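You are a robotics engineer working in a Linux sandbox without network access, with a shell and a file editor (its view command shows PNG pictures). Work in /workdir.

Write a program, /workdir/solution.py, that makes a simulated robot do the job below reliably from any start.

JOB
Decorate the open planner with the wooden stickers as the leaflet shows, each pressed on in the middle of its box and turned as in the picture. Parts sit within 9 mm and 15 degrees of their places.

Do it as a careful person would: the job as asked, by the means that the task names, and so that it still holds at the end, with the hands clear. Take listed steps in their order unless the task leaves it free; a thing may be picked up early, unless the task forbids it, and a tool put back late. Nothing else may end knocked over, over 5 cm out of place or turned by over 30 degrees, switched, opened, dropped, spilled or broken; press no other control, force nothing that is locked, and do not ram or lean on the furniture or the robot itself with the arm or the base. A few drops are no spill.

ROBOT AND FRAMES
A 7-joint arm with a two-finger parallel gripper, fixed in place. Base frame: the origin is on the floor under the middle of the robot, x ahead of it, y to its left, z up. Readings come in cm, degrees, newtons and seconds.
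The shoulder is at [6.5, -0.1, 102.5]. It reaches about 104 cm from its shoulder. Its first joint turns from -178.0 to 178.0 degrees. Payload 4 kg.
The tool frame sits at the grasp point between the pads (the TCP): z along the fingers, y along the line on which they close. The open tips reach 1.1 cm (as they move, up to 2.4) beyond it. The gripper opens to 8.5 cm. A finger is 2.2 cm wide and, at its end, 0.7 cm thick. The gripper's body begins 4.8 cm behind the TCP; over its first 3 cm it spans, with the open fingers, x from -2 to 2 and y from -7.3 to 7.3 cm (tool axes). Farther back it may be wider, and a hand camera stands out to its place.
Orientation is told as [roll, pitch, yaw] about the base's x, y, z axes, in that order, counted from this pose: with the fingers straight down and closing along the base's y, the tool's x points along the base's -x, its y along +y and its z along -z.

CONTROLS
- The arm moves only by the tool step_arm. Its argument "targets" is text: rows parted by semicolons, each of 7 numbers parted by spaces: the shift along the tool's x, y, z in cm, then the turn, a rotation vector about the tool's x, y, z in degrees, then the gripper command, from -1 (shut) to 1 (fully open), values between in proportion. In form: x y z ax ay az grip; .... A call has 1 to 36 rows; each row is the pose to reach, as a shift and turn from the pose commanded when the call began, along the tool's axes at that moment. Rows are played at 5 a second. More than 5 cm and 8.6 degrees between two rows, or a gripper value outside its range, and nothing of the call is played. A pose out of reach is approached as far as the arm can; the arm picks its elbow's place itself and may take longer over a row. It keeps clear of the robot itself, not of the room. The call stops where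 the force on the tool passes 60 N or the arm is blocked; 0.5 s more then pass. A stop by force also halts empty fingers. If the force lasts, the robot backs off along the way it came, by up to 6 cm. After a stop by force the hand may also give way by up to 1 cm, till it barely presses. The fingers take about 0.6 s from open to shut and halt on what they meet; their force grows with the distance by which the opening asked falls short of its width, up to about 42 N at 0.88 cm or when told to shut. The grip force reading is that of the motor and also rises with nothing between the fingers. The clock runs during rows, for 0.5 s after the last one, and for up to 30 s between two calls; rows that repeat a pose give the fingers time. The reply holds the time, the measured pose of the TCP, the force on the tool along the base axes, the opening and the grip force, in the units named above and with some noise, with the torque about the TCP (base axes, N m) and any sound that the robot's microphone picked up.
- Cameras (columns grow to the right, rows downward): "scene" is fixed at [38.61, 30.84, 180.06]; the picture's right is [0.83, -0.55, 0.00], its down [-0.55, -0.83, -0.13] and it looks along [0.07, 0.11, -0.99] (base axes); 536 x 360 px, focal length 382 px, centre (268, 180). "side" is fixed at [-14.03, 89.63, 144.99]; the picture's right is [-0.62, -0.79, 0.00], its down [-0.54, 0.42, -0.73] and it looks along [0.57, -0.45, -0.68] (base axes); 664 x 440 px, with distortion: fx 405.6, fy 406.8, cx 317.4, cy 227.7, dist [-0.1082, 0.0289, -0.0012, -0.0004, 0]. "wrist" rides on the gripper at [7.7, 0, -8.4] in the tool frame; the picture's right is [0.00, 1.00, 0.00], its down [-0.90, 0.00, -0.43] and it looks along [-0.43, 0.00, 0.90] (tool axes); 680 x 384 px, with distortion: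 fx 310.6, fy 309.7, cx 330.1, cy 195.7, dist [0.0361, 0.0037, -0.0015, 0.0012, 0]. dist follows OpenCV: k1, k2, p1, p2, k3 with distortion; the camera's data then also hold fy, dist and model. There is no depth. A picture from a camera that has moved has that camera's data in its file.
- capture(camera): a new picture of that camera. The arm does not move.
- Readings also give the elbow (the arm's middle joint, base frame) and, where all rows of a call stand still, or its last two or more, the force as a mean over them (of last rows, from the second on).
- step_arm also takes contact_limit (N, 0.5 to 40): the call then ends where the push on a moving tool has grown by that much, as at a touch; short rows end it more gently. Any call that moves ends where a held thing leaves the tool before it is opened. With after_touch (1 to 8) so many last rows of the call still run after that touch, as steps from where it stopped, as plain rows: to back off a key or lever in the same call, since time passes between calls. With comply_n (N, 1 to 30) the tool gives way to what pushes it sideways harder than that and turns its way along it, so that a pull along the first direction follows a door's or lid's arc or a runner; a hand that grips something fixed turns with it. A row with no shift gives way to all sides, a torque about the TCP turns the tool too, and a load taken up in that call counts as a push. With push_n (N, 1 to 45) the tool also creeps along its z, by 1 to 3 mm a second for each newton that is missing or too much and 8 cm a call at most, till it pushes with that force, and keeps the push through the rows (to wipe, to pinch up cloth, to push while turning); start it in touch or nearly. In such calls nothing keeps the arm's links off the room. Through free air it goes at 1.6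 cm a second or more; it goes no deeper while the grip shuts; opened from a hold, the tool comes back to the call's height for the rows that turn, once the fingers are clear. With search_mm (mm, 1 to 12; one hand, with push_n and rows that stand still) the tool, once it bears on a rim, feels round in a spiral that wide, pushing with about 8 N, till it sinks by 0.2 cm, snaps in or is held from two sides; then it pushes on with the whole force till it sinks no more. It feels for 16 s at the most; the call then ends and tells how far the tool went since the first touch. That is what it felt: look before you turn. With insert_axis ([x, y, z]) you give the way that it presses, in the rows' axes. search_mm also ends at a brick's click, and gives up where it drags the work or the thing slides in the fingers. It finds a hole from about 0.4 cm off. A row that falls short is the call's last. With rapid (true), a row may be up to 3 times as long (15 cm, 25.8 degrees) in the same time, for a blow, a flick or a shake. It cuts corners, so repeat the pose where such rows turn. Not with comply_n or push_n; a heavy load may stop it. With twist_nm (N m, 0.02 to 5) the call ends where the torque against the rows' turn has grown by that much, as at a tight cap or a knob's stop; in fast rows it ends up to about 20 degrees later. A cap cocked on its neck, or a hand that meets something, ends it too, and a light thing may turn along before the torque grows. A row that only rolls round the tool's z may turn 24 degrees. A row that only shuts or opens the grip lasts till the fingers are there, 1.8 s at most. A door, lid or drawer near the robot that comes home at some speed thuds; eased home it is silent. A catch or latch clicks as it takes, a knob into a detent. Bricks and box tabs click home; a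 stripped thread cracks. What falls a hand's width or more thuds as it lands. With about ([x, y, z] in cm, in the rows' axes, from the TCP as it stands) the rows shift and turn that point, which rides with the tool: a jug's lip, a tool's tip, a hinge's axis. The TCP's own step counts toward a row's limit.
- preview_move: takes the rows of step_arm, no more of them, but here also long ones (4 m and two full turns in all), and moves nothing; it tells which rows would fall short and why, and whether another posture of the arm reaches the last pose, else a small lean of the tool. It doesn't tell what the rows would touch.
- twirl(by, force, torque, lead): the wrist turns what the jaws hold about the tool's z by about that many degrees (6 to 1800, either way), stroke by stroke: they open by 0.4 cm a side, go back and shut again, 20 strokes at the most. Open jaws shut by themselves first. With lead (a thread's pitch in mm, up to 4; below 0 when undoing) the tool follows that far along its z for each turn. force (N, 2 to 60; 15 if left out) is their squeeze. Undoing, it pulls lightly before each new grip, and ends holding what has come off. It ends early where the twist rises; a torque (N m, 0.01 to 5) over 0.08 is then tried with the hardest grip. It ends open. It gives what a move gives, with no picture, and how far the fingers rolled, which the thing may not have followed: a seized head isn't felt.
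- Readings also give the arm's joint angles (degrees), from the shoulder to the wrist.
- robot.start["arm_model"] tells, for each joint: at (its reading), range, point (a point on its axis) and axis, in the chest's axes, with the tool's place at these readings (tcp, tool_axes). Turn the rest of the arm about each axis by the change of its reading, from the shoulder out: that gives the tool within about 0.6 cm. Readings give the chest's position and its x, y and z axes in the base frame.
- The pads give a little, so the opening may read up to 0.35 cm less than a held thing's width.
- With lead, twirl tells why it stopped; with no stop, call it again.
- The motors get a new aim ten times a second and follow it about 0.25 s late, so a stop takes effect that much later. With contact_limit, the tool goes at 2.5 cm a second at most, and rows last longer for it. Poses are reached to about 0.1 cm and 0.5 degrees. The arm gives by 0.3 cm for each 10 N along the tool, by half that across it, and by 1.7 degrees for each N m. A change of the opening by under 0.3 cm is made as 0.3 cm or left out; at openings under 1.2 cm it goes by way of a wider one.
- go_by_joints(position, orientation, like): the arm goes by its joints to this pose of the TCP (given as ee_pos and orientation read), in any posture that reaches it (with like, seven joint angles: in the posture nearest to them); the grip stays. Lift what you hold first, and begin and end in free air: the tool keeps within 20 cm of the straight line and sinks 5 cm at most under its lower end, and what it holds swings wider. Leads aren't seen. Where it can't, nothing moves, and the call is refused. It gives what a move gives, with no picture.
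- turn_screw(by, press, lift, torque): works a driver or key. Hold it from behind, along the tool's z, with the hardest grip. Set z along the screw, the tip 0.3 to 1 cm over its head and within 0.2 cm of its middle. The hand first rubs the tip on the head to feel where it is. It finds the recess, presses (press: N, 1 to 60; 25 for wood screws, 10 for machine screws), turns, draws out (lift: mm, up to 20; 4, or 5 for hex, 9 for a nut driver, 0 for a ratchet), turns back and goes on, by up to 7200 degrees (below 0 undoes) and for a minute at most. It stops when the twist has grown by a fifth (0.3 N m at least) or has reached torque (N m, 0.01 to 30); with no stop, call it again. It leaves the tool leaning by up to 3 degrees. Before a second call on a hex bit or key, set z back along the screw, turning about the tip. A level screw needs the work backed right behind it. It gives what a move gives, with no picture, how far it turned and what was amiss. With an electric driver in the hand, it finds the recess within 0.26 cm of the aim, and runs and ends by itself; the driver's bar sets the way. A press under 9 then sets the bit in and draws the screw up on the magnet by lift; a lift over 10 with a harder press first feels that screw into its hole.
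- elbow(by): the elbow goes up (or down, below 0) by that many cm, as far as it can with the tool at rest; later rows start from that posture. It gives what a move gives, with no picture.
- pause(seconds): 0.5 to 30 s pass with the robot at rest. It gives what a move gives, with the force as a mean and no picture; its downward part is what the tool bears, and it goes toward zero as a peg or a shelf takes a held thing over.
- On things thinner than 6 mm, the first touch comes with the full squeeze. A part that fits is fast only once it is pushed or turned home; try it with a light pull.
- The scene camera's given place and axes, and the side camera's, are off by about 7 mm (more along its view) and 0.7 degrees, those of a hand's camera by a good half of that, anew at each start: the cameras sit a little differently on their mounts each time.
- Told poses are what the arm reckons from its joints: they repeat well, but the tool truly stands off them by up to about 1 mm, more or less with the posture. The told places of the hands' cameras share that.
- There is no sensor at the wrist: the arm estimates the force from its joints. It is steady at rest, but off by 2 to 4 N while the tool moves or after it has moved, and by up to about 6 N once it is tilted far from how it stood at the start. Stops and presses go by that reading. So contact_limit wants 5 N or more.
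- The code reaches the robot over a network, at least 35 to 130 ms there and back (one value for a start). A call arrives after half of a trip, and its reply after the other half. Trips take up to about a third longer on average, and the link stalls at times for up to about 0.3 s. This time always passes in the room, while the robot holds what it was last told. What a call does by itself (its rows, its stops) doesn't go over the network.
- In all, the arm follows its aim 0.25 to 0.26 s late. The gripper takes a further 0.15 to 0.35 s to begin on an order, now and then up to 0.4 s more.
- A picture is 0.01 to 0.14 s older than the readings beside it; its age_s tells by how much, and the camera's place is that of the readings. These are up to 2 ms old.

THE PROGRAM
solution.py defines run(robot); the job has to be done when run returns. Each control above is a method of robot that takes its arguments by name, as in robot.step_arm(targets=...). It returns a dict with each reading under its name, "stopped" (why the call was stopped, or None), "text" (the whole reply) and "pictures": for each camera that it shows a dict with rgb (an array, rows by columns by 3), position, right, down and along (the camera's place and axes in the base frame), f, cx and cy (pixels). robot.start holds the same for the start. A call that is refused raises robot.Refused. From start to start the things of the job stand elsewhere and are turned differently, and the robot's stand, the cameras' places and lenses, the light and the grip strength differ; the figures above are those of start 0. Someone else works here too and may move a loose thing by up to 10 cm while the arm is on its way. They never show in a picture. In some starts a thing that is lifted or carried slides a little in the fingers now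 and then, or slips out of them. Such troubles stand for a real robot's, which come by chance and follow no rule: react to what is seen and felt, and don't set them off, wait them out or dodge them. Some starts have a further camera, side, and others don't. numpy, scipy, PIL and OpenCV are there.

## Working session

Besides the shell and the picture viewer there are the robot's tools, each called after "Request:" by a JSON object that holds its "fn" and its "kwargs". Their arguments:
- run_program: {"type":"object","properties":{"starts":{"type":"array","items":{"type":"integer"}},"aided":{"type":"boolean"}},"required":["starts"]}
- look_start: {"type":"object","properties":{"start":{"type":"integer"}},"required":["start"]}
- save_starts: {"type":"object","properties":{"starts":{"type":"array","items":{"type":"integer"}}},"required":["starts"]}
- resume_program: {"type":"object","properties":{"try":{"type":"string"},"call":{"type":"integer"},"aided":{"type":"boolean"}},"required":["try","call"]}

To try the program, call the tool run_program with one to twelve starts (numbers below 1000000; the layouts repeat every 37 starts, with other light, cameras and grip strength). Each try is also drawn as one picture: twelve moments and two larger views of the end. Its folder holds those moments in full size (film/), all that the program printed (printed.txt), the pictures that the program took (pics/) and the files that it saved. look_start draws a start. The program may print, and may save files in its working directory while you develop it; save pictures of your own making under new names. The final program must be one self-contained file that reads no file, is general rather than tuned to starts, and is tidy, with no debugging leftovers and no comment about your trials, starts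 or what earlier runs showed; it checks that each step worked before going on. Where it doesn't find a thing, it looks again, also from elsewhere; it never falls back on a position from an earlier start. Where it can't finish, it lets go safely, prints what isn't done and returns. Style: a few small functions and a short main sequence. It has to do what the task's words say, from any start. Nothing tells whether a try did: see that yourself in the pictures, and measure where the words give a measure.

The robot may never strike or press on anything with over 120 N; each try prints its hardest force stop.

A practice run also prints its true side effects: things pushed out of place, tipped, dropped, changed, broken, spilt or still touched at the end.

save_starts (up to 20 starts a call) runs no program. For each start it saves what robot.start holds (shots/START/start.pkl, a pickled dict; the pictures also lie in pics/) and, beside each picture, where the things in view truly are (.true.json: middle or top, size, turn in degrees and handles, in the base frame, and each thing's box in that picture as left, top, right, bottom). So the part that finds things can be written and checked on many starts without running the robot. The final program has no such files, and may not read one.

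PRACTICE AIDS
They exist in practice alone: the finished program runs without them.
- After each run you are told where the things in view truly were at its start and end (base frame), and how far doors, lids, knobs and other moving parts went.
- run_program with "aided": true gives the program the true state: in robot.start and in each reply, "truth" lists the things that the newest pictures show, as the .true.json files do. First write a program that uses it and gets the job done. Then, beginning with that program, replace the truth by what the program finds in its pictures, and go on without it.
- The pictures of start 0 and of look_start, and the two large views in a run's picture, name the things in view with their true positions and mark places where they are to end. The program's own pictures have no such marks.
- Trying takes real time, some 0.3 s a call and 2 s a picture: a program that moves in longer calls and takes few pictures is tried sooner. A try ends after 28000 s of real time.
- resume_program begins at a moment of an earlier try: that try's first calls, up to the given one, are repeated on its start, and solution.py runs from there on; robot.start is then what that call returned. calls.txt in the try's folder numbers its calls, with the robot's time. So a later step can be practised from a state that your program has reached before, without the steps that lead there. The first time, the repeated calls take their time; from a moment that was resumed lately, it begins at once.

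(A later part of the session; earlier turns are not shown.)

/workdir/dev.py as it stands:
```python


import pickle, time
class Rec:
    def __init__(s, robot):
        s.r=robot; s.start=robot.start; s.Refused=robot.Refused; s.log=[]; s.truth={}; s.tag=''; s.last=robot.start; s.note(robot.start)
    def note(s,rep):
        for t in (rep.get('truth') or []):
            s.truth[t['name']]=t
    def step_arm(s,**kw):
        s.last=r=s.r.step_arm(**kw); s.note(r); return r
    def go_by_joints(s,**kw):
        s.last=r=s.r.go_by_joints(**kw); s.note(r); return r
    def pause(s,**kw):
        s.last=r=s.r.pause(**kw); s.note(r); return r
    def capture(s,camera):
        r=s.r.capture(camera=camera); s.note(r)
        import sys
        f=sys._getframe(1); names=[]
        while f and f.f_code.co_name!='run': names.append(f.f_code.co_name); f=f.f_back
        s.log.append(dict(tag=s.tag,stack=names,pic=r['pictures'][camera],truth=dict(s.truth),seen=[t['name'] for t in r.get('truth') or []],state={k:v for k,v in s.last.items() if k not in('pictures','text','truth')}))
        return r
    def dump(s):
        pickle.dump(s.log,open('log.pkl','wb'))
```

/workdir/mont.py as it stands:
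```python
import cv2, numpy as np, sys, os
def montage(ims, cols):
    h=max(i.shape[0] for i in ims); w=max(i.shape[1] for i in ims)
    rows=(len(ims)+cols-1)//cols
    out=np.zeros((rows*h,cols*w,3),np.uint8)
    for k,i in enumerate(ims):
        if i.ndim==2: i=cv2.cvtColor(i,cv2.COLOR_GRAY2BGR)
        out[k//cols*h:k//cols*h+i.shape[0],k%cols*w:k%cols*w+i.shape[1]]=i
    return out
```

```bash
cd /workdir && wc -l main.py dev.py dev2.py && sed -n 1,420p main.py
```

```text
  692 main.py
   24 dev.py
   68 dev2.py
  784 total
"""Decorates the open planner with the wooden stickers as the leaflet shows.

The wrist camera finds the planner and the leaflet by their printed lines. The drawings on the leaflet tell what each
sticker looks like and where it goes. Each sticker is then picked, laid in its box, checked and pressed on.
Lengths are in cm, angles in degrees, forces in N.
"""
import cv2
import numpy as np
from scipy.ndimage import binary_fill_holes, map_coordinates
from scipy.optimize import least_squares
from scipy.spatial.transform import Rotation

# The planner's print, about the middle of its spine. The leaflet shows the same, enlarged and on a slope.
COLUMNS, LEFT_ROWS, RIGHT_ROWS = (1.5, 6.45, 11.4), (-8.35, -3.15, 2.05), (-8.35, -4.35, -0.35, 3.65, 7.65)
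LINES = np.reshape([[-x, LEFT_ROWS[0], -x, LEFT_ROWS[-1]] for x in COLUMNS]
                   + [[-COLUMNS[0], y, -COLUMNS[-1], y] for y in LEFT_ROWS + RIGHT_ROWS[-1:]]
                   + [[COLUMNS[0], y, COLUMNS[-1], y] for y in RIGHT_ROWS]
                   + [[COLUMNS[1], RIGHT_ROWS[0], COLUMNS[1], RIGHT_ROWS[-1]]], (-1, 2, 2))
DISCS = np.reshape([[-1.1, y, 1.1, y] for y in np.linspace(-7.8, 7.8, 7)], (-1, 2, 2))
SPINE = np.array([[[0, -8.8], [0, 8.8]]])
LEAFLET_SCALE, LEAFLET_TILT = 1.42, 60

# Sizes, and heights over the page, whose own height is measured.
PLANNER, BOARD, THICKNESS = np.array([25.1, 19]), np.array([23, 16]), 0.45
RAIL_OFFSET, RAIL_WIDTH = 4.2, 1.0
PAGE_GUESS, TABLE, RAIL_TOP, LEAFLET_MIDDLE, CARRY, HOVER = 75, -1.2, 0.6, 11.2, 2.3, 7

# The hand: from the TCP to the fingertips, from these to the wrist, and from the wrist to the shoulder at most.
TIP, HAND, ARM = 2.33, 33.3, 72.8
FINGER_WIDTH, FINGER_THICKNESS, FULL_OPENING = 2.2, 0.7, 8.5
UP, DOWNWARD, CLEAR_SIGHT = np.array([0, 0, 1.0]), np.diag([-1.0, 1, -1]), np.array([-0.26, 0, 0.966])

PRESS_FORCE = 35
GOOD_LINES, GOOD_BOARD, GOOD_MATCH, GOOD_PLACE, GOOD_TURN = 0.7, 0.55, 0.7, 0.4, 7


class Trouble(Exception):
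    """The job can't go on."""


# Geometry

def wrap(angle, period=360):
    return (angle + period / 2) % period - period / 2


def pose(x=0, y=0, z=0, yaw=0, tilt=0, roll=0, scale=1):
    """A 4 x 4 frame, turned about the vertical, then about its own x, then about its own z."""
    frame = np.eye(4)
    frame[:3, :3] = Rotation.from_euler('ZXZ', [yaw, tilt, roll], degrees=True).as_matrix() * scale
    frame[:3, 3] = x, y, z
    return frame


def origin(frame):
    return frame[:3, 3]


def yaw_of(frame):
    return np.degrees(np.arctan2(frame[1, 0], frame[0, 0]))


def outof(frame, points):
    """Points given in the frame, as they lie outside it."""
    points = np.asarray(points, float)
    return points @ frame[:3, :points.shape[-1]].T + origin(frame)


def into(frame, points):
    return outof(np.linalg.inv(frame), points)


def sample(segments, count):
    """So many points along each segment."""
    return np.linspace(segments[:, 0], segments[:, 1], 2 * count + 1, axis=1)[:, 1::2].reshape(-1, 2)


def rim(corners, count=20):
    return sample(np.stack([corners, np.roll(corners, 1, axis=0)], axis=1), count)


def depth_in(frame, size, points):
    """How far the deepest of the points lies inside a rectangle; below 0 if all are outside."""
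    return (np.divide(size, 2) - abs(into(frame, points)[..., :2])).min(-1).max()


def best(results):
    return max(results, key=lambda result: result[0])


# Pictures

class View:
    """An undistorted picture with its camera. mount is the camera's shift and turn from where it is told to be."""

    def __init__(self, picture, mount):
        self.position, self.mount = np.array(picture['position']), mount
        self.axes = np.array([picture['right'], picture['down'], picture['along']])
        self.eye = self.position - mount[:3] @ self.axes
        self.lens = np.array([[picture['f'], 0, picture['cx']], [0, picture.get('fy', picture['f']), picture['cy']], [0, 0, 1]])
        maps = cv2.initUndistortRectifyMap(self.lens, np.array(picture.get('dist', np.zeros(5))), None, self.lens,
                                           picture['rgb'].shape[1::-1], cv2.CV_32FC1)
        self.rgb = cv2.remap(picture['rgb'], *maps, cv2.INTER_CUBIC).astype(np.float32)
        grey = self.rgb.mean(2, keepdims=True)
        self.colour = cv2.GaussianBlur(grey + 4 * (self.rgb - grey), (0, 0), 0.6)
        self.wood = cv2.GaussianBlur((self.rgb[..., 0] - self.rgb[..., 2]) / (grey[..., 0] + 40), (0, 0), 1.5)
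        grey = cv2.GaussianBlur(grey, (0, 0), 0.7) + 1
        paper = cv2.morphologyEx(grey, cv2.MORPH_CLOSE, np.ones((7, 7)))
        self.lit = paper > 0.4 * np.percentile(paper, 90)
        self.ink = (1 - grey / paper) * self.lit

    def homography(self, frame, mount=None):
        mount = self.mount if mount is None else mount
        axes = Rotation.from_rotvec(mount[3:], degrees=True).as_matrix() @ self.axes
        return self.lens @ np.column_stack([axes @ frame[:3, :2], axes @ (origin(frame) - self.position) + mount[:3]])

    def pixels(self, frame, points, mount=None):
        homography = self.homography(frame, mount)
        rays = points @ homography[:, :2].T + homography[:, 2]
        return rays[..., :2] / np.maximum(rays[..., 2:], 1e-3)

    def flatten(self, image, frame, size, res):
        """What the image shows on the frame's plane, at res pixels to the cm."""
        width, height = (round(length * res) for length in size)
        grid = np.array([[1, 0, -(width - 1) / 2], [0, -1, (height - 1) / 2], [0, 0, res]]) / res
        return cv2.warpPerspective(image, self.homography(frame) @ grid, (width, height),
                                   flags=cv2.INTER_LINEAR | cv2.WARP_INVERSE_MAP)


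class Pattern:
    """A flat picture to look for, with the mask of what counts in it and the contrast that is mere noise."""

    def __init__(self, image, mask, res, noise):
        self.mask, self.res, self.noise = mask.astype(np.float32), res, noise
        image = np.atleast_3d(image)
        self.kernel = ((image - image[mask].mean(0)) * mask[..., None]).astype(np.float32)
        self.kernel /= np.linalg.norm(self.kernel)

    def match(self, view, image, frame, leeway):
        """The best correlation within leeway of the frame, and the frame shifted there."""
        size = np.array(self.mask.shape[::-1]) / self.res + np.multiply(leeway, 2)
        flat, count = np.atleast_3d(view.flatten(image, frame, size, self.res)), self.mask.sum()

        def sums(values, kernel=self.mask):
            return cv2.matchTemplate(values, kernel, cv2.TM_CCORR)
        spread = sums(np.sum(flat ** 2, 2)) - sum(sums(channel) ** 2 for channel in cv2.split(flat)) / count
        scores = sums(flat, self.kernel) / np.sqrt(np.maximum(spread, 0) + count * self.noise ** 2)
        _, score, _, (column, row) = cv2.minMaxLoc(scores)
        return score, frame @ pose(crest(scores[row], column) / self.res, -crest(scores[:, column], row) / self.res)


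def crest(values, peak):
    """Where the values peak, between their samples, counted from the middle one."""
    before, top, after = np.pad(values, 1, 'reflect')[peak:peak + 3]
    return peak + (after - before) / (4 * top - 2 * before - 2 * after + 1e-6) - (len(values) - 1) / 2


def draw(segments, size, res):
    drawing = np.zeros([round(length * res) for length in size[::-1]], np.float32)
    for start, end in np.round((segments * [1, -1] + np.divide(size, 2)) * res - 0.5).astype(int):
        cv2.line(drawing, start, end, 1)
    return drawing


def line_guesses(view, frames, leeway):
    """The likeliest places of the planner's print near these trial frames."""
    drawing = draw(np.concatenate([LINES, DISCS, SPINE]), (25, 19), 16)
    drawing = cv2.resize(drawing, None, fx=0.25, fy=0.25, interpolation=cv2.INTER_AREA)
    pattern = Pattern(cv2.GaussianBlur(drawing, (0, 0), 0.8), cv2.dilate(drawing, np.ones((5, 5))) > 0, 4, 0.01)
    ink = cv2.GaussianBlur(np.minimum(view.ink, 0.12), (0, 0), 1.5)
    matches = sorted((pattern.match(view, ink, frame, leeway) for frame in frames), key=lambda match: -match[0])
    return [frame for _, frame in matches[:10]]


def trace_lines(view, frame, mount, reach, least):
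    """Seeks ink across the printed lines, up to reach away. Gives the share that has some, of what is in sight or of
    least; those points; the ink's pixels; and for each the cm across the line per pixel."""
    points = sample(LINES, 20)
    normals = np.repeat(np.sign(LINES[:, 1] - LINES[:, 0])[:, ::-1], 20, axis=0)
    steps = np.linspace(-1, 1, 31)
    tracks = view.pixels(frame, points[:, None] + normals[:, None] * reach * steps[:, None], mount)
    ink = map_coordinates(view.ink, tracks.T[::-1], order=1).T
    peak = np.arange(len(points)), (ink * (1 - 0.6 * steps ** 2)).argmax(1)
    seen = map_coordinates(view.lit, tracks[:, 15].T[::-1], order=0)
    good = seen & (ink[peak] - ink[:, [0, -1]].min(1) > 0.04) & (abs(steps[peak[1]]) < 0.65)
    across = (tracks[:, -1] - tracks[:, 0])[good]
    return (good.sum() / max(seen.sum(), least * len(points)), points[good], tracks[peak][good],
            across * 2 * reach / np.sum(across ** 2, 1, keepdims=True))


def adjust(views, traces, model, values, guess, firmness, slack):
    """The values at which the lines, placed by model(values) -> (frame, mount), lie on the traced ink.
    firmness holds each value to its guess."""
    def errors(trial):
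        frame, mount = model(trial)
        return np.concatenate([np.sum((view.pixels(frame, points, mount) - ink) * across, 1)
                               for view, (_, points, ink, across) in zip(views, traces)] + [(trial - guess) * firmness])
    return least_squares(errors, values, loss='cauchy', f_scale=slack, max_nfev=20).x


def fit_lines(view, model, guess, firmness, least=0.8):
    """Fits the frame model(values) to the view. Gives the share of the lines that agree, and the frame."""
    values = guess
    for reach in (0.8, 0.6, 0.4, 0.25, 0.2):
        trace = trace_lines(view, model(values), None, reach, least)
        if trace[0] < 0.2:
            break
        values = adjust([view], [trace], lambda v: (model(v), None), values, guess, firmness, reach / 4)
    return trace[0], model(values)


def fit_planner(view, guess, least=0.8):
    return fit_lines(view, lambda v: pose(*v), [*origin(guess), yaw_of(guess)], [0, 0, 0.1, 0], least)


def fit_leaflet(view, guess):
    return fit_lines(view, lambda v: pose(*v, LEAFLET_SCALE), [*origin(guess), yaw_of(guess), LEAFLET_TILT, 0], [0, 0, 0, 0, 0.1, 0.1])


def find_planner(view, near):
    frames = [pose(*near, yaw) for yaw in range(0, 360, 3)]
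    return best(fit_planner(view, guess) for guess in line_guesses(view, frames, 25))


def find_leaflet(view, height):
    camera = pose(*view.eye[:2], height, np.degrees(np.arctan2(-view.axes[2, 0], view.axes[2, 1])))
    frames = [camera @ pose(0, distance, 0, turn, LEAFLET_TILT, 0, LEAFLET_SCALE)
              for turn in range(-40, 41, 4) for distance in np.arange(20, 75, 1.2)]
    return best(fit_leaflet(view, guess) for guess in line_guesses(view, frames, (18, 1.5)))


def find_board(view, guess, leeway, turns, res=4):
    """A sticker board is a rectangle of wood with other colours round it."""
    image = np.pad(np.ones(BOARD[::-1] * res), 2 * res)
    pattern = Pattern(image, image >= 0, res, 0.04)
    return best(pattern.match(view, view.wood, guess @ pose(yaw=turn), leeway) for turn in turns)


def read_drawings(view, leaflet, res=20):
    """For each sticker drawn on the leaflet, its place on the planner and its mask about that place."""
    size = np.array([24.4, 18])
    flat = cv2.GaussianBlur(view.flatten(view.rgb, leaflet, size, res), (0, 0), 0.6) + 1
    paper = cv2.morphologyEx(cv2.medianBlur(flat, 5), cv2.MORPH_CLOSE, np.ones((4 * res, 4 * res)))
    dark = (1 - flat / cv2.blur(paper, (res, res))).max(2)
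    dark -= np.median(dark)
    lines = draw(LINES, size, res)
    marks = (dark > 0.4 * np.median(dark[lines > 0])) & (cv2.dilate(lines, np.ones((7, 7))) == 0)
    marks[:, abs(np.arange(marks.shape[1]) / res - size[0] / 2) < COLUMNS[0]] = False
    marks = cv2.morphologyEx(marks.astype(np.uint8), cv2.MORPH_CLOSE, np.ones((3, 3)))
    for contour in cv2.findContours(marks, cv2.RETR_EXTERNAL, cv2.CHAIN_APPROX_NONE)[0]:
        mask = cv2.drawContours(np.zeros_like(marks), [contour], 0, 1, cv2.FILLED)
        mask = cv2.morphologyEx(mask, cv2.MORPH_CLOSE, cv2.getStructuringElement(cv2.MORPH_ELLIPSE, (9, 9)))
        mask = cv2.morphologyEx(binary_fill_holes(mask).astype(np.uint8), cv2.MORPH_OPEN, np.ones((3, 3)))
        x, y, width, height = cv2.boundingRect(mask)
        if 1.5 * res < min(width, height) and max(width, height) < 4.8 * res and mask.sum() > 0.3 * width * height:
            place = pose((x + width / 2) / res - size[0] / 2, size[1] / 2 - (y + height / 2) / res)
            yield place, mask[y:y + height, x:x + width], res


class Sticker:
    """What the leaflet tells of a sticker, and where it was last seen: frame is the middle of its face."""

    def __init__(self, view, leaflet, place, mask, res):
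        self.place, self.frame, self.pressed = place, None, False
        size = np.array(mask.shape[::-1]) / res
        self.patterns = []
        for pattern_res in (8, 16):
            image = view.flatten(view.colour, leaflet @ place, size, pattern_res)
            inner = cv2.erode(mask, cv2.getStructuringElement(cv2.MORPH_ELLIPSE, (5, 5)), borderValue=0)
            inner = cv2.resize(inner * 255, image.shape[1::-1], interpolation=cv2.INTER_AREA) > 127
            self.patterns.append(Pattern(image, inner, pattern_res, 5))
        hull = cv2.convexHull(cv2.findNonZero(cv2.erode(mask, np.ones((3, 3)), borderValue=0)))[:, 0]
        self.outline = rim(((hull + 0.5) / res - size / 2) * [1, -1])

    def __str__(self):
        return 'the sticker for the box at ({:.0f}, {:.0f}) cm on the planner'.format(*origin(self.place))

    def refine(self, view, guess, leeway=0.4, most_turn=12):
        return best(self.patterns[1].match(view, view.colour, guess @ pose(yaw=turn), leeway)
                    for turn in np.arange(-most_turn, most_turn + 1, 1.5))

    def find(self, view, guess, leeway):
        """The best match at any turn; of turns that fit about equally, the one nearest to the guess."""
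        matches = [(*self.patterns[0].match(view, view.colour, guess @ pose(yaw=turn), leeway), turn) for turn in range(-175, 180, 10)]
        return self.refine(view, best((score + 0.07 * (abs(turn) < 36), frame) for score, frame, turn in matches)[1])


class Board:
    """A sticker board: where it was last seen, and how far the robot has slid it."""

    def __init__(self, frame):
        self.frame, self.slid = frame, np.zeros(3)


# The arm

class Arm:
    """Moves the point between the fingertips. The tool has a turn about its axis and a lean away from the shoulder."""

    def __init__(self, robot):
        self.robot, self.state, self.grip, self.mount = robot, robot.start, 1.0, np.zeros(6)
        self.shoulder = np.add(robot.start['chest position'], [*robot.start['arm_model']['point'][0][:2], 0])
        self.camera = (robot.start['pictures']['wrist']['position'] - self.tip) @ self.axes

    @property
    def axes(self):
        return Rotation.from_euler('xyz', self.state['orientation'], degrees=True).as_matrix() @ DOWNWARD

    @property
    def tip(self):
        return self.state['ee_pos'] + TIP * self.axes[:, 2]

    @property
    def frame(self):
        """The frame at the fingertips, with z back up the fingers."""
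        return np.vstack([np.column_stack([self.axes @ DOWNWARD, self.tip]), [0, 0, 0, 1]])

    def bearing(self, point):
        return np.degrees(np.arctan2(point[1] - self.shoulder[1], point[0] - self.shoulder[0]))

    def facing(self, point):
        """A level frame at the point, with x away from the shoulder."""
        return pose(*point, self.bearing(point))

    def turn_for(self, frame):
        return wrap(yaw_of(frame) - self.bearing(origin(frame)) + 180)

    def attitude(self, point, turn, lean):
        return Rotation.from_euler('ZYZ', [self.bearing(point), -lean, turn - 180], degrees=True).as_matrix() @ DOWNWARD

    def spare(self, point, lean=0):
        """How much farther the arm could stretch when at this point."""
        return ARM - np.linalg.norm(point - HAND * self.attitude(point, 0, lean)[:, 2] - self.shoulder)

    def least_lean(self, point):
        return next((lean for lean in np.arange(0, 60, 0.5) if self.spare(point, lean) >= 0), 60)

    def play(self, rows, **options):
        """Plays rows of shift and rotation; tells whether they ran to their end."""
        targets = '; '.join(' '.join(f'{value:.3f}' for value in (*row, self.grip)) for row in rows)
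        self.state = self.robot.step_arm(targets=targets, **options)
        return not self.state['stopped']

    def move(self, point, turn=None, lean=None):
        """Goes straight to the point, leaning no more than it must unless told to; tells whether it got there."""
        point = np.asarray(point, float)
        while True:
            start, axes = self.tip, self.axes
            lean_now = np.degrees(np.arctan2(self.facing(start)[:3, 0] @ axes[:, 2], -axes[2, 2]))
            now = np.array([*start, -yaw_of(self.attitude(start, 0, lean_now).T @ axes), lean_now])
            goal = np.array([*point, now[3] if turn is None else turn, self.least_lean(point) if lean is None else lean])
            swing = np.hypot(abs(goal[3] - now[3]) + abs(wrap(self.bearing(point) - self.bearing(start))), goal[4] - now[4])
            count = int(max(np.linalg.norm(point - start) / 3.8, swing / 7.5)) + 1
            rows = []
            for *at, turn_at, lean_at in np.linspace(now, goal, count + 1)[1:21]:
                attitude = self.attitude(at, turn_at, lean_at)
                rows.append([*(at - TIP * attitude[:, 2] - self.state['ee_pos']) @ axes,
                             *Rotation.from_matrix(axes.T @ attitude).as_rotvec(degrees=True)])
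            if not self.play(rows) or count <= 20 or np.linalg.norm(self.tip - start) + abs(now[3] - goal[3]) < 1:
                return not self.state['stopped'] and np.linalg.norm(self.tip - point) < 0.8

    def shift(self, way, step, **options):
        """Shifts the tool without turning it, by step cm a row."""
        shares = np.linspace(0, 1, int(np.linalg.norm(way) / step) + 2)[1:]
        return self.play([[*share * way @ self.axes, 0, 0, 0] for share in shares], **options)

    def touch(self, depth):
        """Sinks by at most depth; tells whether it met something."""
        return not self.shift(-depth * UP, 0.12, contact_limit=6)

    def set_opening(self, opening):
        self.grip = float(np.clip(2 * opening / FULL_OPENING - 1, -1, 1))
        self.play(np.zeros((3, 6)))

    def look(self):
        return View(self.robot.capture(camera='wrist')['pictures']['wrist'], self.mount)

    def look_at(self, point, distance, turn=0, lean=0):
        """A picture with the point in the middle of what the fingers leave clear."""
        for lean in range(lean, 80, 2):
            tip = point
            for _ in range(4):
                tip = point - self.attitude(tip, turn, lean) @ (CLEAR_SIGHT * distance + self.camera)
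            if self.spare(tip, lean) >= 0:
                break
        self.move(tip, turn, lean)
        return self.look()


# The job

class Job:
    """What is known of the things on the table, and the steps of the work."""

    def __init__(self, robot):
        self.arm, self.stickers, self.boards, self.leaflet = Arm(robot), [], [], None
        scene = View(robot.start['pictures']['scene'], np.zeros(6))
        self.planner = pose(*scene.eye + scene.axes[2] * (PAGE_GUESS - scene.eye[2]) / scene.axes[2, 2])

    def level(self, point, height):
        """The point, at a height over the page."""
        return np.array([*point[:2], self.planner[2, 3] + height])

    def rise(self, height):
        climb = self.level(self.arm.tip, height)[2] - self.arm.tip[2]
        return climb < 0.2 or self.arm.move(self.level(self.arm.tip, height))

    def around(self, point, offsets):
        """Points of the table near this one: so far away from the robot, and so far to its left."""
        return outof(self.arm.facing(self.level(point, 0)), offsets)

    def seek_planner(self, distance, offsets=((0, 0), (8, 0), (0, 22), (0, -22), (-15, 0))):
        self.rise(CARRY)
        for point in self.around(origin(self.planner), offsets):
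            view = self.arm.look_at(point, distance, lean=15)
            share, frame = find_planner(view, point)
            if share > GOOD_LINES:
                self.planner = pose(*self.level(origin(frame), 0), yaw_of(frame))
                return
        raise Trouble('the planner was not found')
```

```bash
cd /workdir && cat dev.py dev2.py show.py
```

```text
import pickle, time
class Rec:
    def __init__(s, robot):
        s.r=robot; s.start=robot.start; s.Refused=robot.Refused; s.log=[]; s.truth={}; s.tag=''; s.last=robot.start; s.note(robot.start)
    def note(s,rep):
        for t in (rep.get('truth') or []):
            s.truth[t['name']]=t
    def step_arm(s,**kw):
        s.last=r=s.r.step_arm(**kw); s.note(r); return r
    def go_by_joints(s,**kw):
        s.last=r=s.r.go_by_joints(**kw); s.note(r); return r
    def pause(s,**kw):
        s.last=r=s.r.pause(**kw); s.note(r); return r
    def capture(s,camera):
        r=s.r.capture(camera=camera); s.note(r)
        import sys
        f=sys._getframe(1); names=[]
        while f and f.f_code.co_name!='run': names.append(f.f_code.co_name); f=f.f_back
        s.log.append(dict(tag=s.tag,stack=names,pic=r['pictures'][camera],truth=dict(s.truth),seen=[t['name'] for t in r.get('truth') or []],state={k:v for k,v in s.last.items() if k not in('pictures','text','truth')}))
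        return r
    def dump(s):
        pickle.dump(s.log,open('log.pkl','wb'))


TG={'amber flower':(-3.88,4.35),'lilac flower':(-8.9,-0.5),'mint flower':(-4.0,-0.53),'llama':(-8.95,-5.6),'orange flower':(-4.0,-5.6),'holly':(3.93,5.2),'star':(8.95,5.55),'robin':(3.8,1.53),'wrap presents':(8.93,-2.55),'fir tree':(3.95,-6.28),'leaf':(8.97,-6.55)}
def nm(s): return min(TG,key=lambda k:np.hypot(*(s.place[:2,3]-TG[k])))
def fmt(x):
    if isinstance(x,Sticker): return nm(x)[:5]
    if isinstance(x,np.ndarray) and x.shape==(4,4): return f'<{x[0,3]:.1f} {x[1,3]:.1f} {x[2,3]:.2f} {yaw_of(x):.0f}>'
    if isinstance(x,np.ndarray): return str(x.round(1).tolist())
    if isinstance(x,(list,tuple)): return '('+' '.join(fmt(i) for i in x[:11])+')'
    if isinstance(x,(float,np.floating)): return f'{x:.2f}'
    if isinstance(x,View): return 'view'
    if isinstance(x,Board): return 'B'+fmt(x.frame)
    return str(x)
TR=[]
def trace(cls,name,rec):
    f=getattr(cls,name)
    def g(self,*a,**k):
        r=f(self,*a,**k); st=rec.last
        extra=''
        S=[x for x in a if isinstance(x,Sticker)]
        if S and name in('locate','lay','pick','press'):
            T=rec.truth.get(f'wooden {nm(S[0])} sticker'); extra=' bel '+fmt(S[0].frame)
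            if T: extra+=f" true {T['centre']} {T['yaw']} {T['tilt']}"
        if name=='calibrate': extra=fmt(self.planner)+str(self.arm.mount.round(2))
        if name=='check_planner': extra=fmt(self.planner)
        if name=='play':
            if 'push_n' in k: a=(); name_='push'; extra=f" force {st['force']} at {self.tip.round(2)} {st['stopped']}"; TR.append(f"{st['t']:.0f} push"+extra); return r
            if not st['stopped'] or 'contact_limit' in k: return r
            a=(); extra=st['stopped']
        if name=='touch': extra=f" z {self.tip[2]:.2f}"
        if name=='move':
            j=st['joint angles']
            if r and abs(j[2])<70: return r
            extra=f" at {fmt(self.tip)} j {j}"
        if name=='shift':
            if not k.get('dwell'): return r
            extra=f" force {st['force']} z {self.tip[2]:.2f}"
        TR.append(f"{st['t']:.0f} #{len(rec.log)} {name} {fmt(a)} -> {fmt(r)} o{st['opening']}{extra}")
        return r
    setattr(cls,name,g)
def run(robot):
    rec=Rec(robot)
    for n in ('calibrate','seek_planner','check_planner','read_leaflet','search','see_board','locate','plan_grasp','pick','lay','press','slide','draw_nearer'): trace(Job,n,rec)
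    for n in ('play','touch','move'): trace(Arm,n,rec)
    import builtins
    of=Sticker.find; SC=[]
    def recog(self,view,sticker,guess,leeway,f=Job.recognise):
        r=f(self,view,sticker,guess,leeway)
        if r is not None:
            T=rec.truth.get(f'wooden {nm(sticker)} sticker'); sc=sticker.refine(view,r)[0]
            if T and np.hypot(*(r[:2,3]-T['centre'][:2]))>2: TR.append(f'FALSE {nm(sticker)} {sc:.2f} #{len(rec.log)-1} {fmt(r)}')
            elif sc<0.8: TR.append(f'WEAK {nm(sticker)} {sc:.2f} #{len(rec.log)-1} {fmt(r)}')
        return r
    Job.recognise=recog
    try:
        job=work(rec); after(job,rec)
    finally:
        rec.dump(); open('trace.txt','w').write('\n'.join(TR)+'\n')
        P=rec.truth.get('open planner')
        if P:
            F=pose(*P['centre'],P['yaw']); o=''
            for k,p in TG.items():
                T=rec.truth[f'wooden {k} sticker']; e=into(F,T['centre'])[:2]-p
                o+=f"{k[:4]} {np.hypot(*e):.1f}/{wrap(T['yaw']-P['yaw']):.0f} "
            print(o)
        print({n:sum(f' {n} ' in t for t in TR) for n in ('pick','press','search','seek_planner','slide','play','move')},sum('FALSE' in t for t in TR),sum('WEAK' in t for t in TR))

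def after(job,rec): pass
import pickle,sys,cv2,numpy as np
from mont import montage
L=pickle.load(open(f'runs/{sys.argv[1]}/log.pkl','rb'))
idx=[int(a) for a in sys.argv[4:]] or range(len(L)); sc=float(sys.argv[3])
ims=[]
for i in idx:
    im=cv2.resize(L[i]['pic']['rgb'][...,::-1],None,fx=sc,fy=sc,interpolation=cv2.INTER_AREA).copy()
    cv2.putText(im,f"{i} {L[i]['tag']} {'/'.join(L[i]['stack'][1:4])}",(4,14),0,0.45,(0,0,255),1); ims.append(im)
cv2.imwrite('v/a.png',montage(ims,int(sys.argv[2])))
```

```bash
cd /workdir && sed -n 420,700p main.py
```

```text
        raise Trouble('the planner was not found')

    def check_planner(self, view):
        """Follows the planner in a close view; if it isn't where it was, seeks it from above and tells so."""
        share, frame = fit_planner(view, self.planner, least=0.25)
        if share > GOOD_LINES and np.linalg.norm(origin(frame) - origin(self.planner)) < 0.8:
            self.planner = pose(*self.level(origin(frame), 0), yaw_of(frame))
            return True
        self.seek_planner(36)
        return False

    def calibrate(self):
        """Measures the wrist camera's mounting and the page's height by looking at the planner from several sides."""
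        for _ in range(3):
            self.seek_planner(46, ((12, 0), (0, 0), (8, 25), (8, -25), (24, 0)))
            views = [self.arm.look_at(origin(self.planner), *way) for way in ((29, 110, 0), (29, -110, 0), (29, 0, 0), (33, 0, 42))]
            traces = [trace_lines(view, find_planner(view, origin(self.planner))[1], None, 0.25, 0.8) for view in views]
            guess = [*origin(self.planner), yaw_of(self.planner), *self.arm.mount]
            values = adjust(views, traces, lambda v: (pose(*v[:4]), v[4:]), guess, guess, [0] * 4 + [0.1] * 6, 0.2)
            if all(trace_lines(view, pose(*values[:4]), values[4:], 0.2, 0.8)[0] > GOOD_LINES for view in views):
                self.planner, self.arm.mount = pose(*values[:4]), values[4:]
                return
        raise Trouble('the wrist camera could not be calibrated')

    def read_leaflet(self):
        for point in self.around(origin(self.planner), ((22, 0), (18, 22), (18, -22), (5, 35), (5, -35))):
            point = self.level(point, LEAFLET_MIDDLE)
            share, frame = find_leaflet(self.arm.look_at(point, 46, lean=62), point[2])
            if share < GOOD_LINES:
                continue
            view = self.arm.look_at(outof(frame, [0, -0.6]), 34, lean=65)
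            share, self.leaflet = fit_leaflet(view, frame)
            if share > GOOD_LINES:
                self.stickers = [Sticker(view, self.leaflet, *drawing) for drawing in read_drawings(view, self.leaflet)]
            if self.stickers:
                return
        raise Trouble('the leaflet could not be read')

    def recognise(self, view, sticker, guess, leeway):
        """Where the view shows this sticker, unless that spot looks more like another one or lies behind the leaflet."""
        score, frame = best(sticker.find(view, pose(*self.level(origin(guess), height + THICKNESS), yaw_of(guess)), leeway)
                            for height in (RAIL_TOP, TABLE / 2))
        if score < GOOD_MATCH or into(self.leaflet, origin(frame))[2] < 0:
            return None
        return None if any(other.find(view, frame, 0.6)[0] > score for other in self.stickers if other is not sticker) else frame

    def board_at(self, point):
        return next((board for board in self.boards if depth_in(board.frame, BOARD, point) > 0), None)

    def see_board(self, point):
        """Looks for a board near the point, then at it from close by. Gives the last view and the board, if any."""
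        self.rise(HOVER)
        self.arm.set_opening(FULL_OPENING)
        view = self.arm.look_at(self.level(point, 0), 40, lean=10)
        score, frame = find_board(view, self.arm.facing(self.level(point, RAIL_TOP - 1)), 16, range(-180, 0, 3))
        if score < GOOD_BOARD - 0.1:
            return view, None
        close = self.arm.look_at(origin(frame), 27, wrap(self.arm.turn_for(frame) + 90, 180))
        score, frame = find_board(close, frame, 6, np.arange(-15, 16, 1.5))
        if score < GOOD_BOARD:
            return view, None
        board = next((board for board in self.boards if np.linalg.norm(origin(board.frame) - origin(frame)) < 14), None)
        if board is None:
            self.boards.append(board := Board(frame))
        board.frame = frame
        return close, board

    def search(self, wanted):
        """Scans the table, first where they were last seen, till the wanted stickers are found; tells whether they are."""
        points = [origin(sticker.frame) for sticker in wanted if sticker.frame is not None]
        points += [*self.around(origin(self.planner), ((-4, -29), (-4, 29), (0, 0), (-14, -42), (-14, 42), (8, -24), (8, 24), (-15, 0)))]
        missing = set(wanted)
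        for point in points:
            view, board = self.see_board(point)
            middle = self.arm.facing(point) @ pose(yaw=-90) if board is None else board.frame
            for sticker in (sticker for sticker in self.stickers if sticker in missing or not sticker.pressed):
                guess = pose(*origin(middle), yaw_of(middle if sticker.frame is None else sticker.frame))
                frame = self.recognise(view, sticker, guess, 16)
                if frame is not None:
                    sticker.frame = frame
                    missing.discard(sticker)
            if not missing:
                break
        return not missing

    def locate(self, sticker):
        """Sights the sticker from two places, which also gives its height. Gives the view from right above it."""
        arm, views, frames = self.arm, [], [sticker.frame]
        for aside in (7, 0):
            above = self.level(origin(frames[-1]), HOVER)
            across = arm.attitude(above, arm.turn_for(arm.frame), 0)[:, 1]
            self.rise(CARRY)
            arm.move(above - np.copysign(aside, across @ (above - arm.shoulder)) * across)
            views.append(arm.look())
            frames.append(self.recognise(views[-1], sticker, frames[-1], 2.5))
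            if frames[-1] is None:
                return None
        frames = frames[1:]
        for _ in range(2):
            eyes = [view.eye for view in views]
            rays = [(origin(frame) - eye) / (frame[2, 3] - eye[2]) for frame, eye in zip(frames, eyes)]
            feet = [eye - ray * eye[2] for eye, ray in zip(eyes, rays)]
            height = (feet[1] - feet[0]) @ (rays[0] - rays[1]) / np.sum((rays[0] - rays[1]) ** 2)
            frames = [sticker.refine(view, pose(*foot + ray * height, yaw_of(frames[1])))[1] for view, foot, ray in zip(views, feet, rays)]
        if np.linalg.norm(origin(frames[0]) - origin(frames[1])) > 0.35 or not TABLE - 0.3 < height - self.planner[2, 3] < CARRY:
            return None
        sticker.frame = frames[1]
        return views[1]

    def crowding(self, sticker, hand, span):
        """How far fingers that span so much would run into the discs or another sticker."""
        points = [outof(self.planner, sample(DISCS, 8))]
        for other in self.stickers:
            if other is not sticker and other.frame is not None:
                points.append(outof(self.planner @ other.place if other.pressed else other.frame, other.outline))
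        return max(0, depth_in(hand, (FINGER_WIDTH + 0.5, span + 2 * FINGER_THICKNESS + 0.5), np.concatenate(points)))

    def plan_grasp(self, sticker):
        """The hand's frame in the sticker's, and the width there. The pads must hold it squarely, both fingertips must
        rest on what it lies on, and there must be room for the fingers and the wrist's turn, here and in its box."""
        choices, board = [], self.board_at(origin(sticker.frame))
        for angle in range(0, 360, 5):
            x, y = into(pose(yaw=angle), sticker.outline)[:, :2].T
            width, near, far = np.ptp(y), x[y < y.min() + 0.07], x[y > y.max() - 0.07]
            held = np.clip(near.mean(), far.min(), far.max())
            held = np.clip(held, near.min(), near.max()), held
            middle = np.clip(0, max(held) - 0.6, min(held) + 0.6)
            skew = max(near.min() - far.max(), far.min() - near.max(), -0.4) / width
            grasp = pose(yaw=angle) @ pose(middle, (y.min() + y.max()) / 2)
            cost = 3 * skew + 0.2 * width + 0.5 * abs(middle)
            for frame in (sticker.frame, self.planner @ sticker.place):
                turn = abs(self.arm.turn_for(frame @ grasp))
                cost += 4 * self.crowding(sticker, frame @ grasp, width + 1) + turn / 1000 + max(0, turn - 140) / 10
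            if board is not None:
                rail = pose(*origin(sticker.frame), yaw_of(board.frame))
                for side in (-1, 1):
                    edge = outof(sticker.frame @ grasp, [[end * FINGER_WIDTH / 2, side * (width + 1.2) / 2] for end in (-1, 1)])
                    cost += 5 * max(0, 0.6 - np.ptp(np.clip(into(rail, edge)[:, 1], -RAIL_WIDTH / 2, RAIL_WIDTH / 2)))
            choices.append((-cost, grasp, width))
        return best(choices)[1:]

    def pick(self, sticker):
        """Grips the sticker with the fingertips level with its underside, clear of the glue. Gives the grasp."""
        arm = self.arm
        grasp, width = self.plan_grasp(sticker)
        hand = sticker.frame @ grasp
        floor = origin(hand) - THICKNESS * UP
        arm.set_opening(width + 1.2)
        if not (arm.move(self.level(floor, CARRY + 0.5), arm.turn_for(hand)) and arm.move(floor + 0.8 * UP, arm.turn_for(hand))):
            return None
        if not arm.touch(1.5) or not -0.55 < arm.tip[2] - floor[2] < 0.22:
            return None
        arm.set_opening(0)
        if abs(arm.state['opening'] - width) > 0.7:
            arm.set_opening(width + 1.2)
            return None
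        return grasp if arm.shift((self.level(floor, CARRY) - floor), 0.8) else None

    def lay(self, sticker, grasp):
        """Carries the sticker to its box, looks how it sits in the fingers, and sets it down there."""
        arm = self.arm
        for _ in range(3):
            hand = self.planner @ sticker.place @ grasp
            arm.move(self.level(origin(hand), CARRY), arm.turn_for(hand))
            if arm.state['opening'] < 1:
                break
            view, fingers = arm.look(), arm.frame @ pose(z=THICKNESS)
            score, held = sticker.find(view, fingers @ np.linalg.inv(grasp), 1.2)
            if score > 0.4:
                grasp = np.linalg.inv(held) @ fingers
            if self.check_planner(view):
                hand = self.planner @ sticker.place @ grasp
                start = 0.6 + 2 * np.sin(np.radians(arm.least_lean(origin(hand))))
                if arm.move(self.level(origin(hand), start), arm.turn_for(hand)) and arm.touch(start + 0.6):
                    break
        sticker.frame = pose(*arm.tip, yaw_of(arm.frame)) @ np.linalg.inv(grasp)
        if arm.state['opening'] > 1:
            arm.set_opening(arm.state['opening'] + 1)
        arm.shift(CARRY * UP, 0.8)

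    def in_place(self, sticker, distance=GOOD_PLACE, turn=GOOD_TURN):
        error = np.linalg.inv(self.planner @ sticker.place) @ sticker.frame
        return np.hypot(*error[:2, 3]) < distance and abs(yaw_of(error)) < turn

    def press(self, sticker):
        """Presses the sticker on with the shut fingertips; tells whether it was under them and took the force."""
        arm, top = self.arm, self.level(origin(sticker.frame), THICKNESS)
        arm.set_opening(0)
        if not (arm.move(top + 0.8 * UP) and arm.touch(1.3)) or abs(arm.tip[2] - top[2]) > 0.3:
            return False
        arm.play(np.zeros((14, 6)), push_n=PRESS_FORCE, insert_axis=(-UP @ arm.axes).tolist(), **EXTRA)
        force = arm.state['force'][2]
        arm.shift(HOVER * UP, 1)
        return force > 0.8 * PRESS_FORCE

    def slide(self, board, way):
        """Takes the board by a free stretch of rail and slides it, with the stickers on it."""
        arm = self.arm
        spots = [board.frame @ pose(x, y) for x in np.arange(-8, 8.1, 0.5) for y in (-RAIL_OFFSET, RAIL_OFFSET)]
        spot = max(spots, key=lambda spot: min(arm.spare(origin(spot)), arm.spare(origin(spot) + way), 1)
                   - 20 * self.crowding(None, spot, 4) - 0.05 * np.linalg.norm(origin(spot) - origin(board.frame)))
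        grip, turn = self.level(origin(spot), RAIL_TOP - 0.5), wrap(arm.turn_for(spot), 180)
        lean = max(arm.least_lean(grip), arm.least_lean(grip + way))
        arm.set_opening(RAIL_WIDTH + 2.6)
        if arm.move(self.level(grip, CARRY + 1), turn) and arm.move(grip + 1.2 * UP, turn, lean) and not arm.touch(1.2):
            arm.set_opening(0)
            start = arm.tip
            if abs(arm.state['opening'] - RAIL_WIDTH) < 0.5:
                arm.shift(way, 0.8)
            slid = pose(*(arm.tip - start)[:2])
            for sticker in self.stickers:
                if sticker.frame is not None and self.board_at(origin(sticker.frame)) is board:
                    sticker.frame = slid @ sticker.frame
            board.frame, board.slid = slid @ board.frame, board.slid + origin(slid)
            arm.set_opening(RAIL_WIDTH + 1.5)
        arm.shift(CARRY * UP, 1)

    def draw_nearer(self, board):
        """Slides the board the shortest way that brings its stickers within upright reach and keeps it off the planner."""
        if self.see_board(origin(board.frame))[1] is not board:
            return
        riders = [origin(s.frame) for s in self.stickers if s.frame is not None and self.board_at(origin(s.frame)) is board]
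        edge = outof(board.frame, rim(np.array([[1, 1], [1, -1], [-1, -1], [-1, 1]]) * (BOARD + [1, 0]) / 2))
        outward = self.arm.facing(origin(board.frame))
        for length in np.arange(1, 14, 0.5):
            for angle in sorted(range(-70, 71, 5), key=abs):
                way = -length * (outward @ pose(yaw=angle))[:3, 0]
                if (all(self.arm.spare(point + way) > 0.8 for point in riders)
                        and all(depth_in(self.planner, PLANNER, edge + way * share) < -0.5 for share in (0.5, 1))):
                    return self.slide(board, way)

    def put_back(self, board):
        for _ in range(3):
            if np.linalg.norm(board.slid) > 1.5 and self.see_board(origin(board.frame))[1] is board:
                self.slide(board, -board.slid)

    def apply(self, sticker):
        """Looks, and does the next thing that the sticker needs, till it is pressed on."""
        for _ in range(10):
            view = None if sticker.frame is None else self.locate(sticker)
            if view is None:
                if not self.search([sticker]):
                    return
                continue
            board = self.board_at(origin(sticker.frame))
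            if board is None and depth_in(self.planner, PLANNER, origin(sticker.frame)) > 0 and not self.check_planner(view):
                continue
            if self.in_place(sticker):
                sticker.pressed = self.press(sticker)
                if sticker.pressed:
                    return
            elif board is not None and self.arm.spare(origin(sticker.frame)) < 0:
                self.draw_nearer(board)
            elif (grasp := self.pick(sticker)) is not None:
                self.lay(sticker, grasp)


EXTRA = {}


def work(robot):
    job = Job(robot)
    job.calibrate()
    job.read_leaflet()
    job.search(job.stickers)
    for sticker in job.stickers:
        job.apply(sticker)
    for board in job.boards:
        job.put_back(board)
    job.rise(HOVER)
    job.arm.set_opening(FULL_OPENING)
    job.arm.look_at(origin(job.planner), 32, lean=15)
    return job
```

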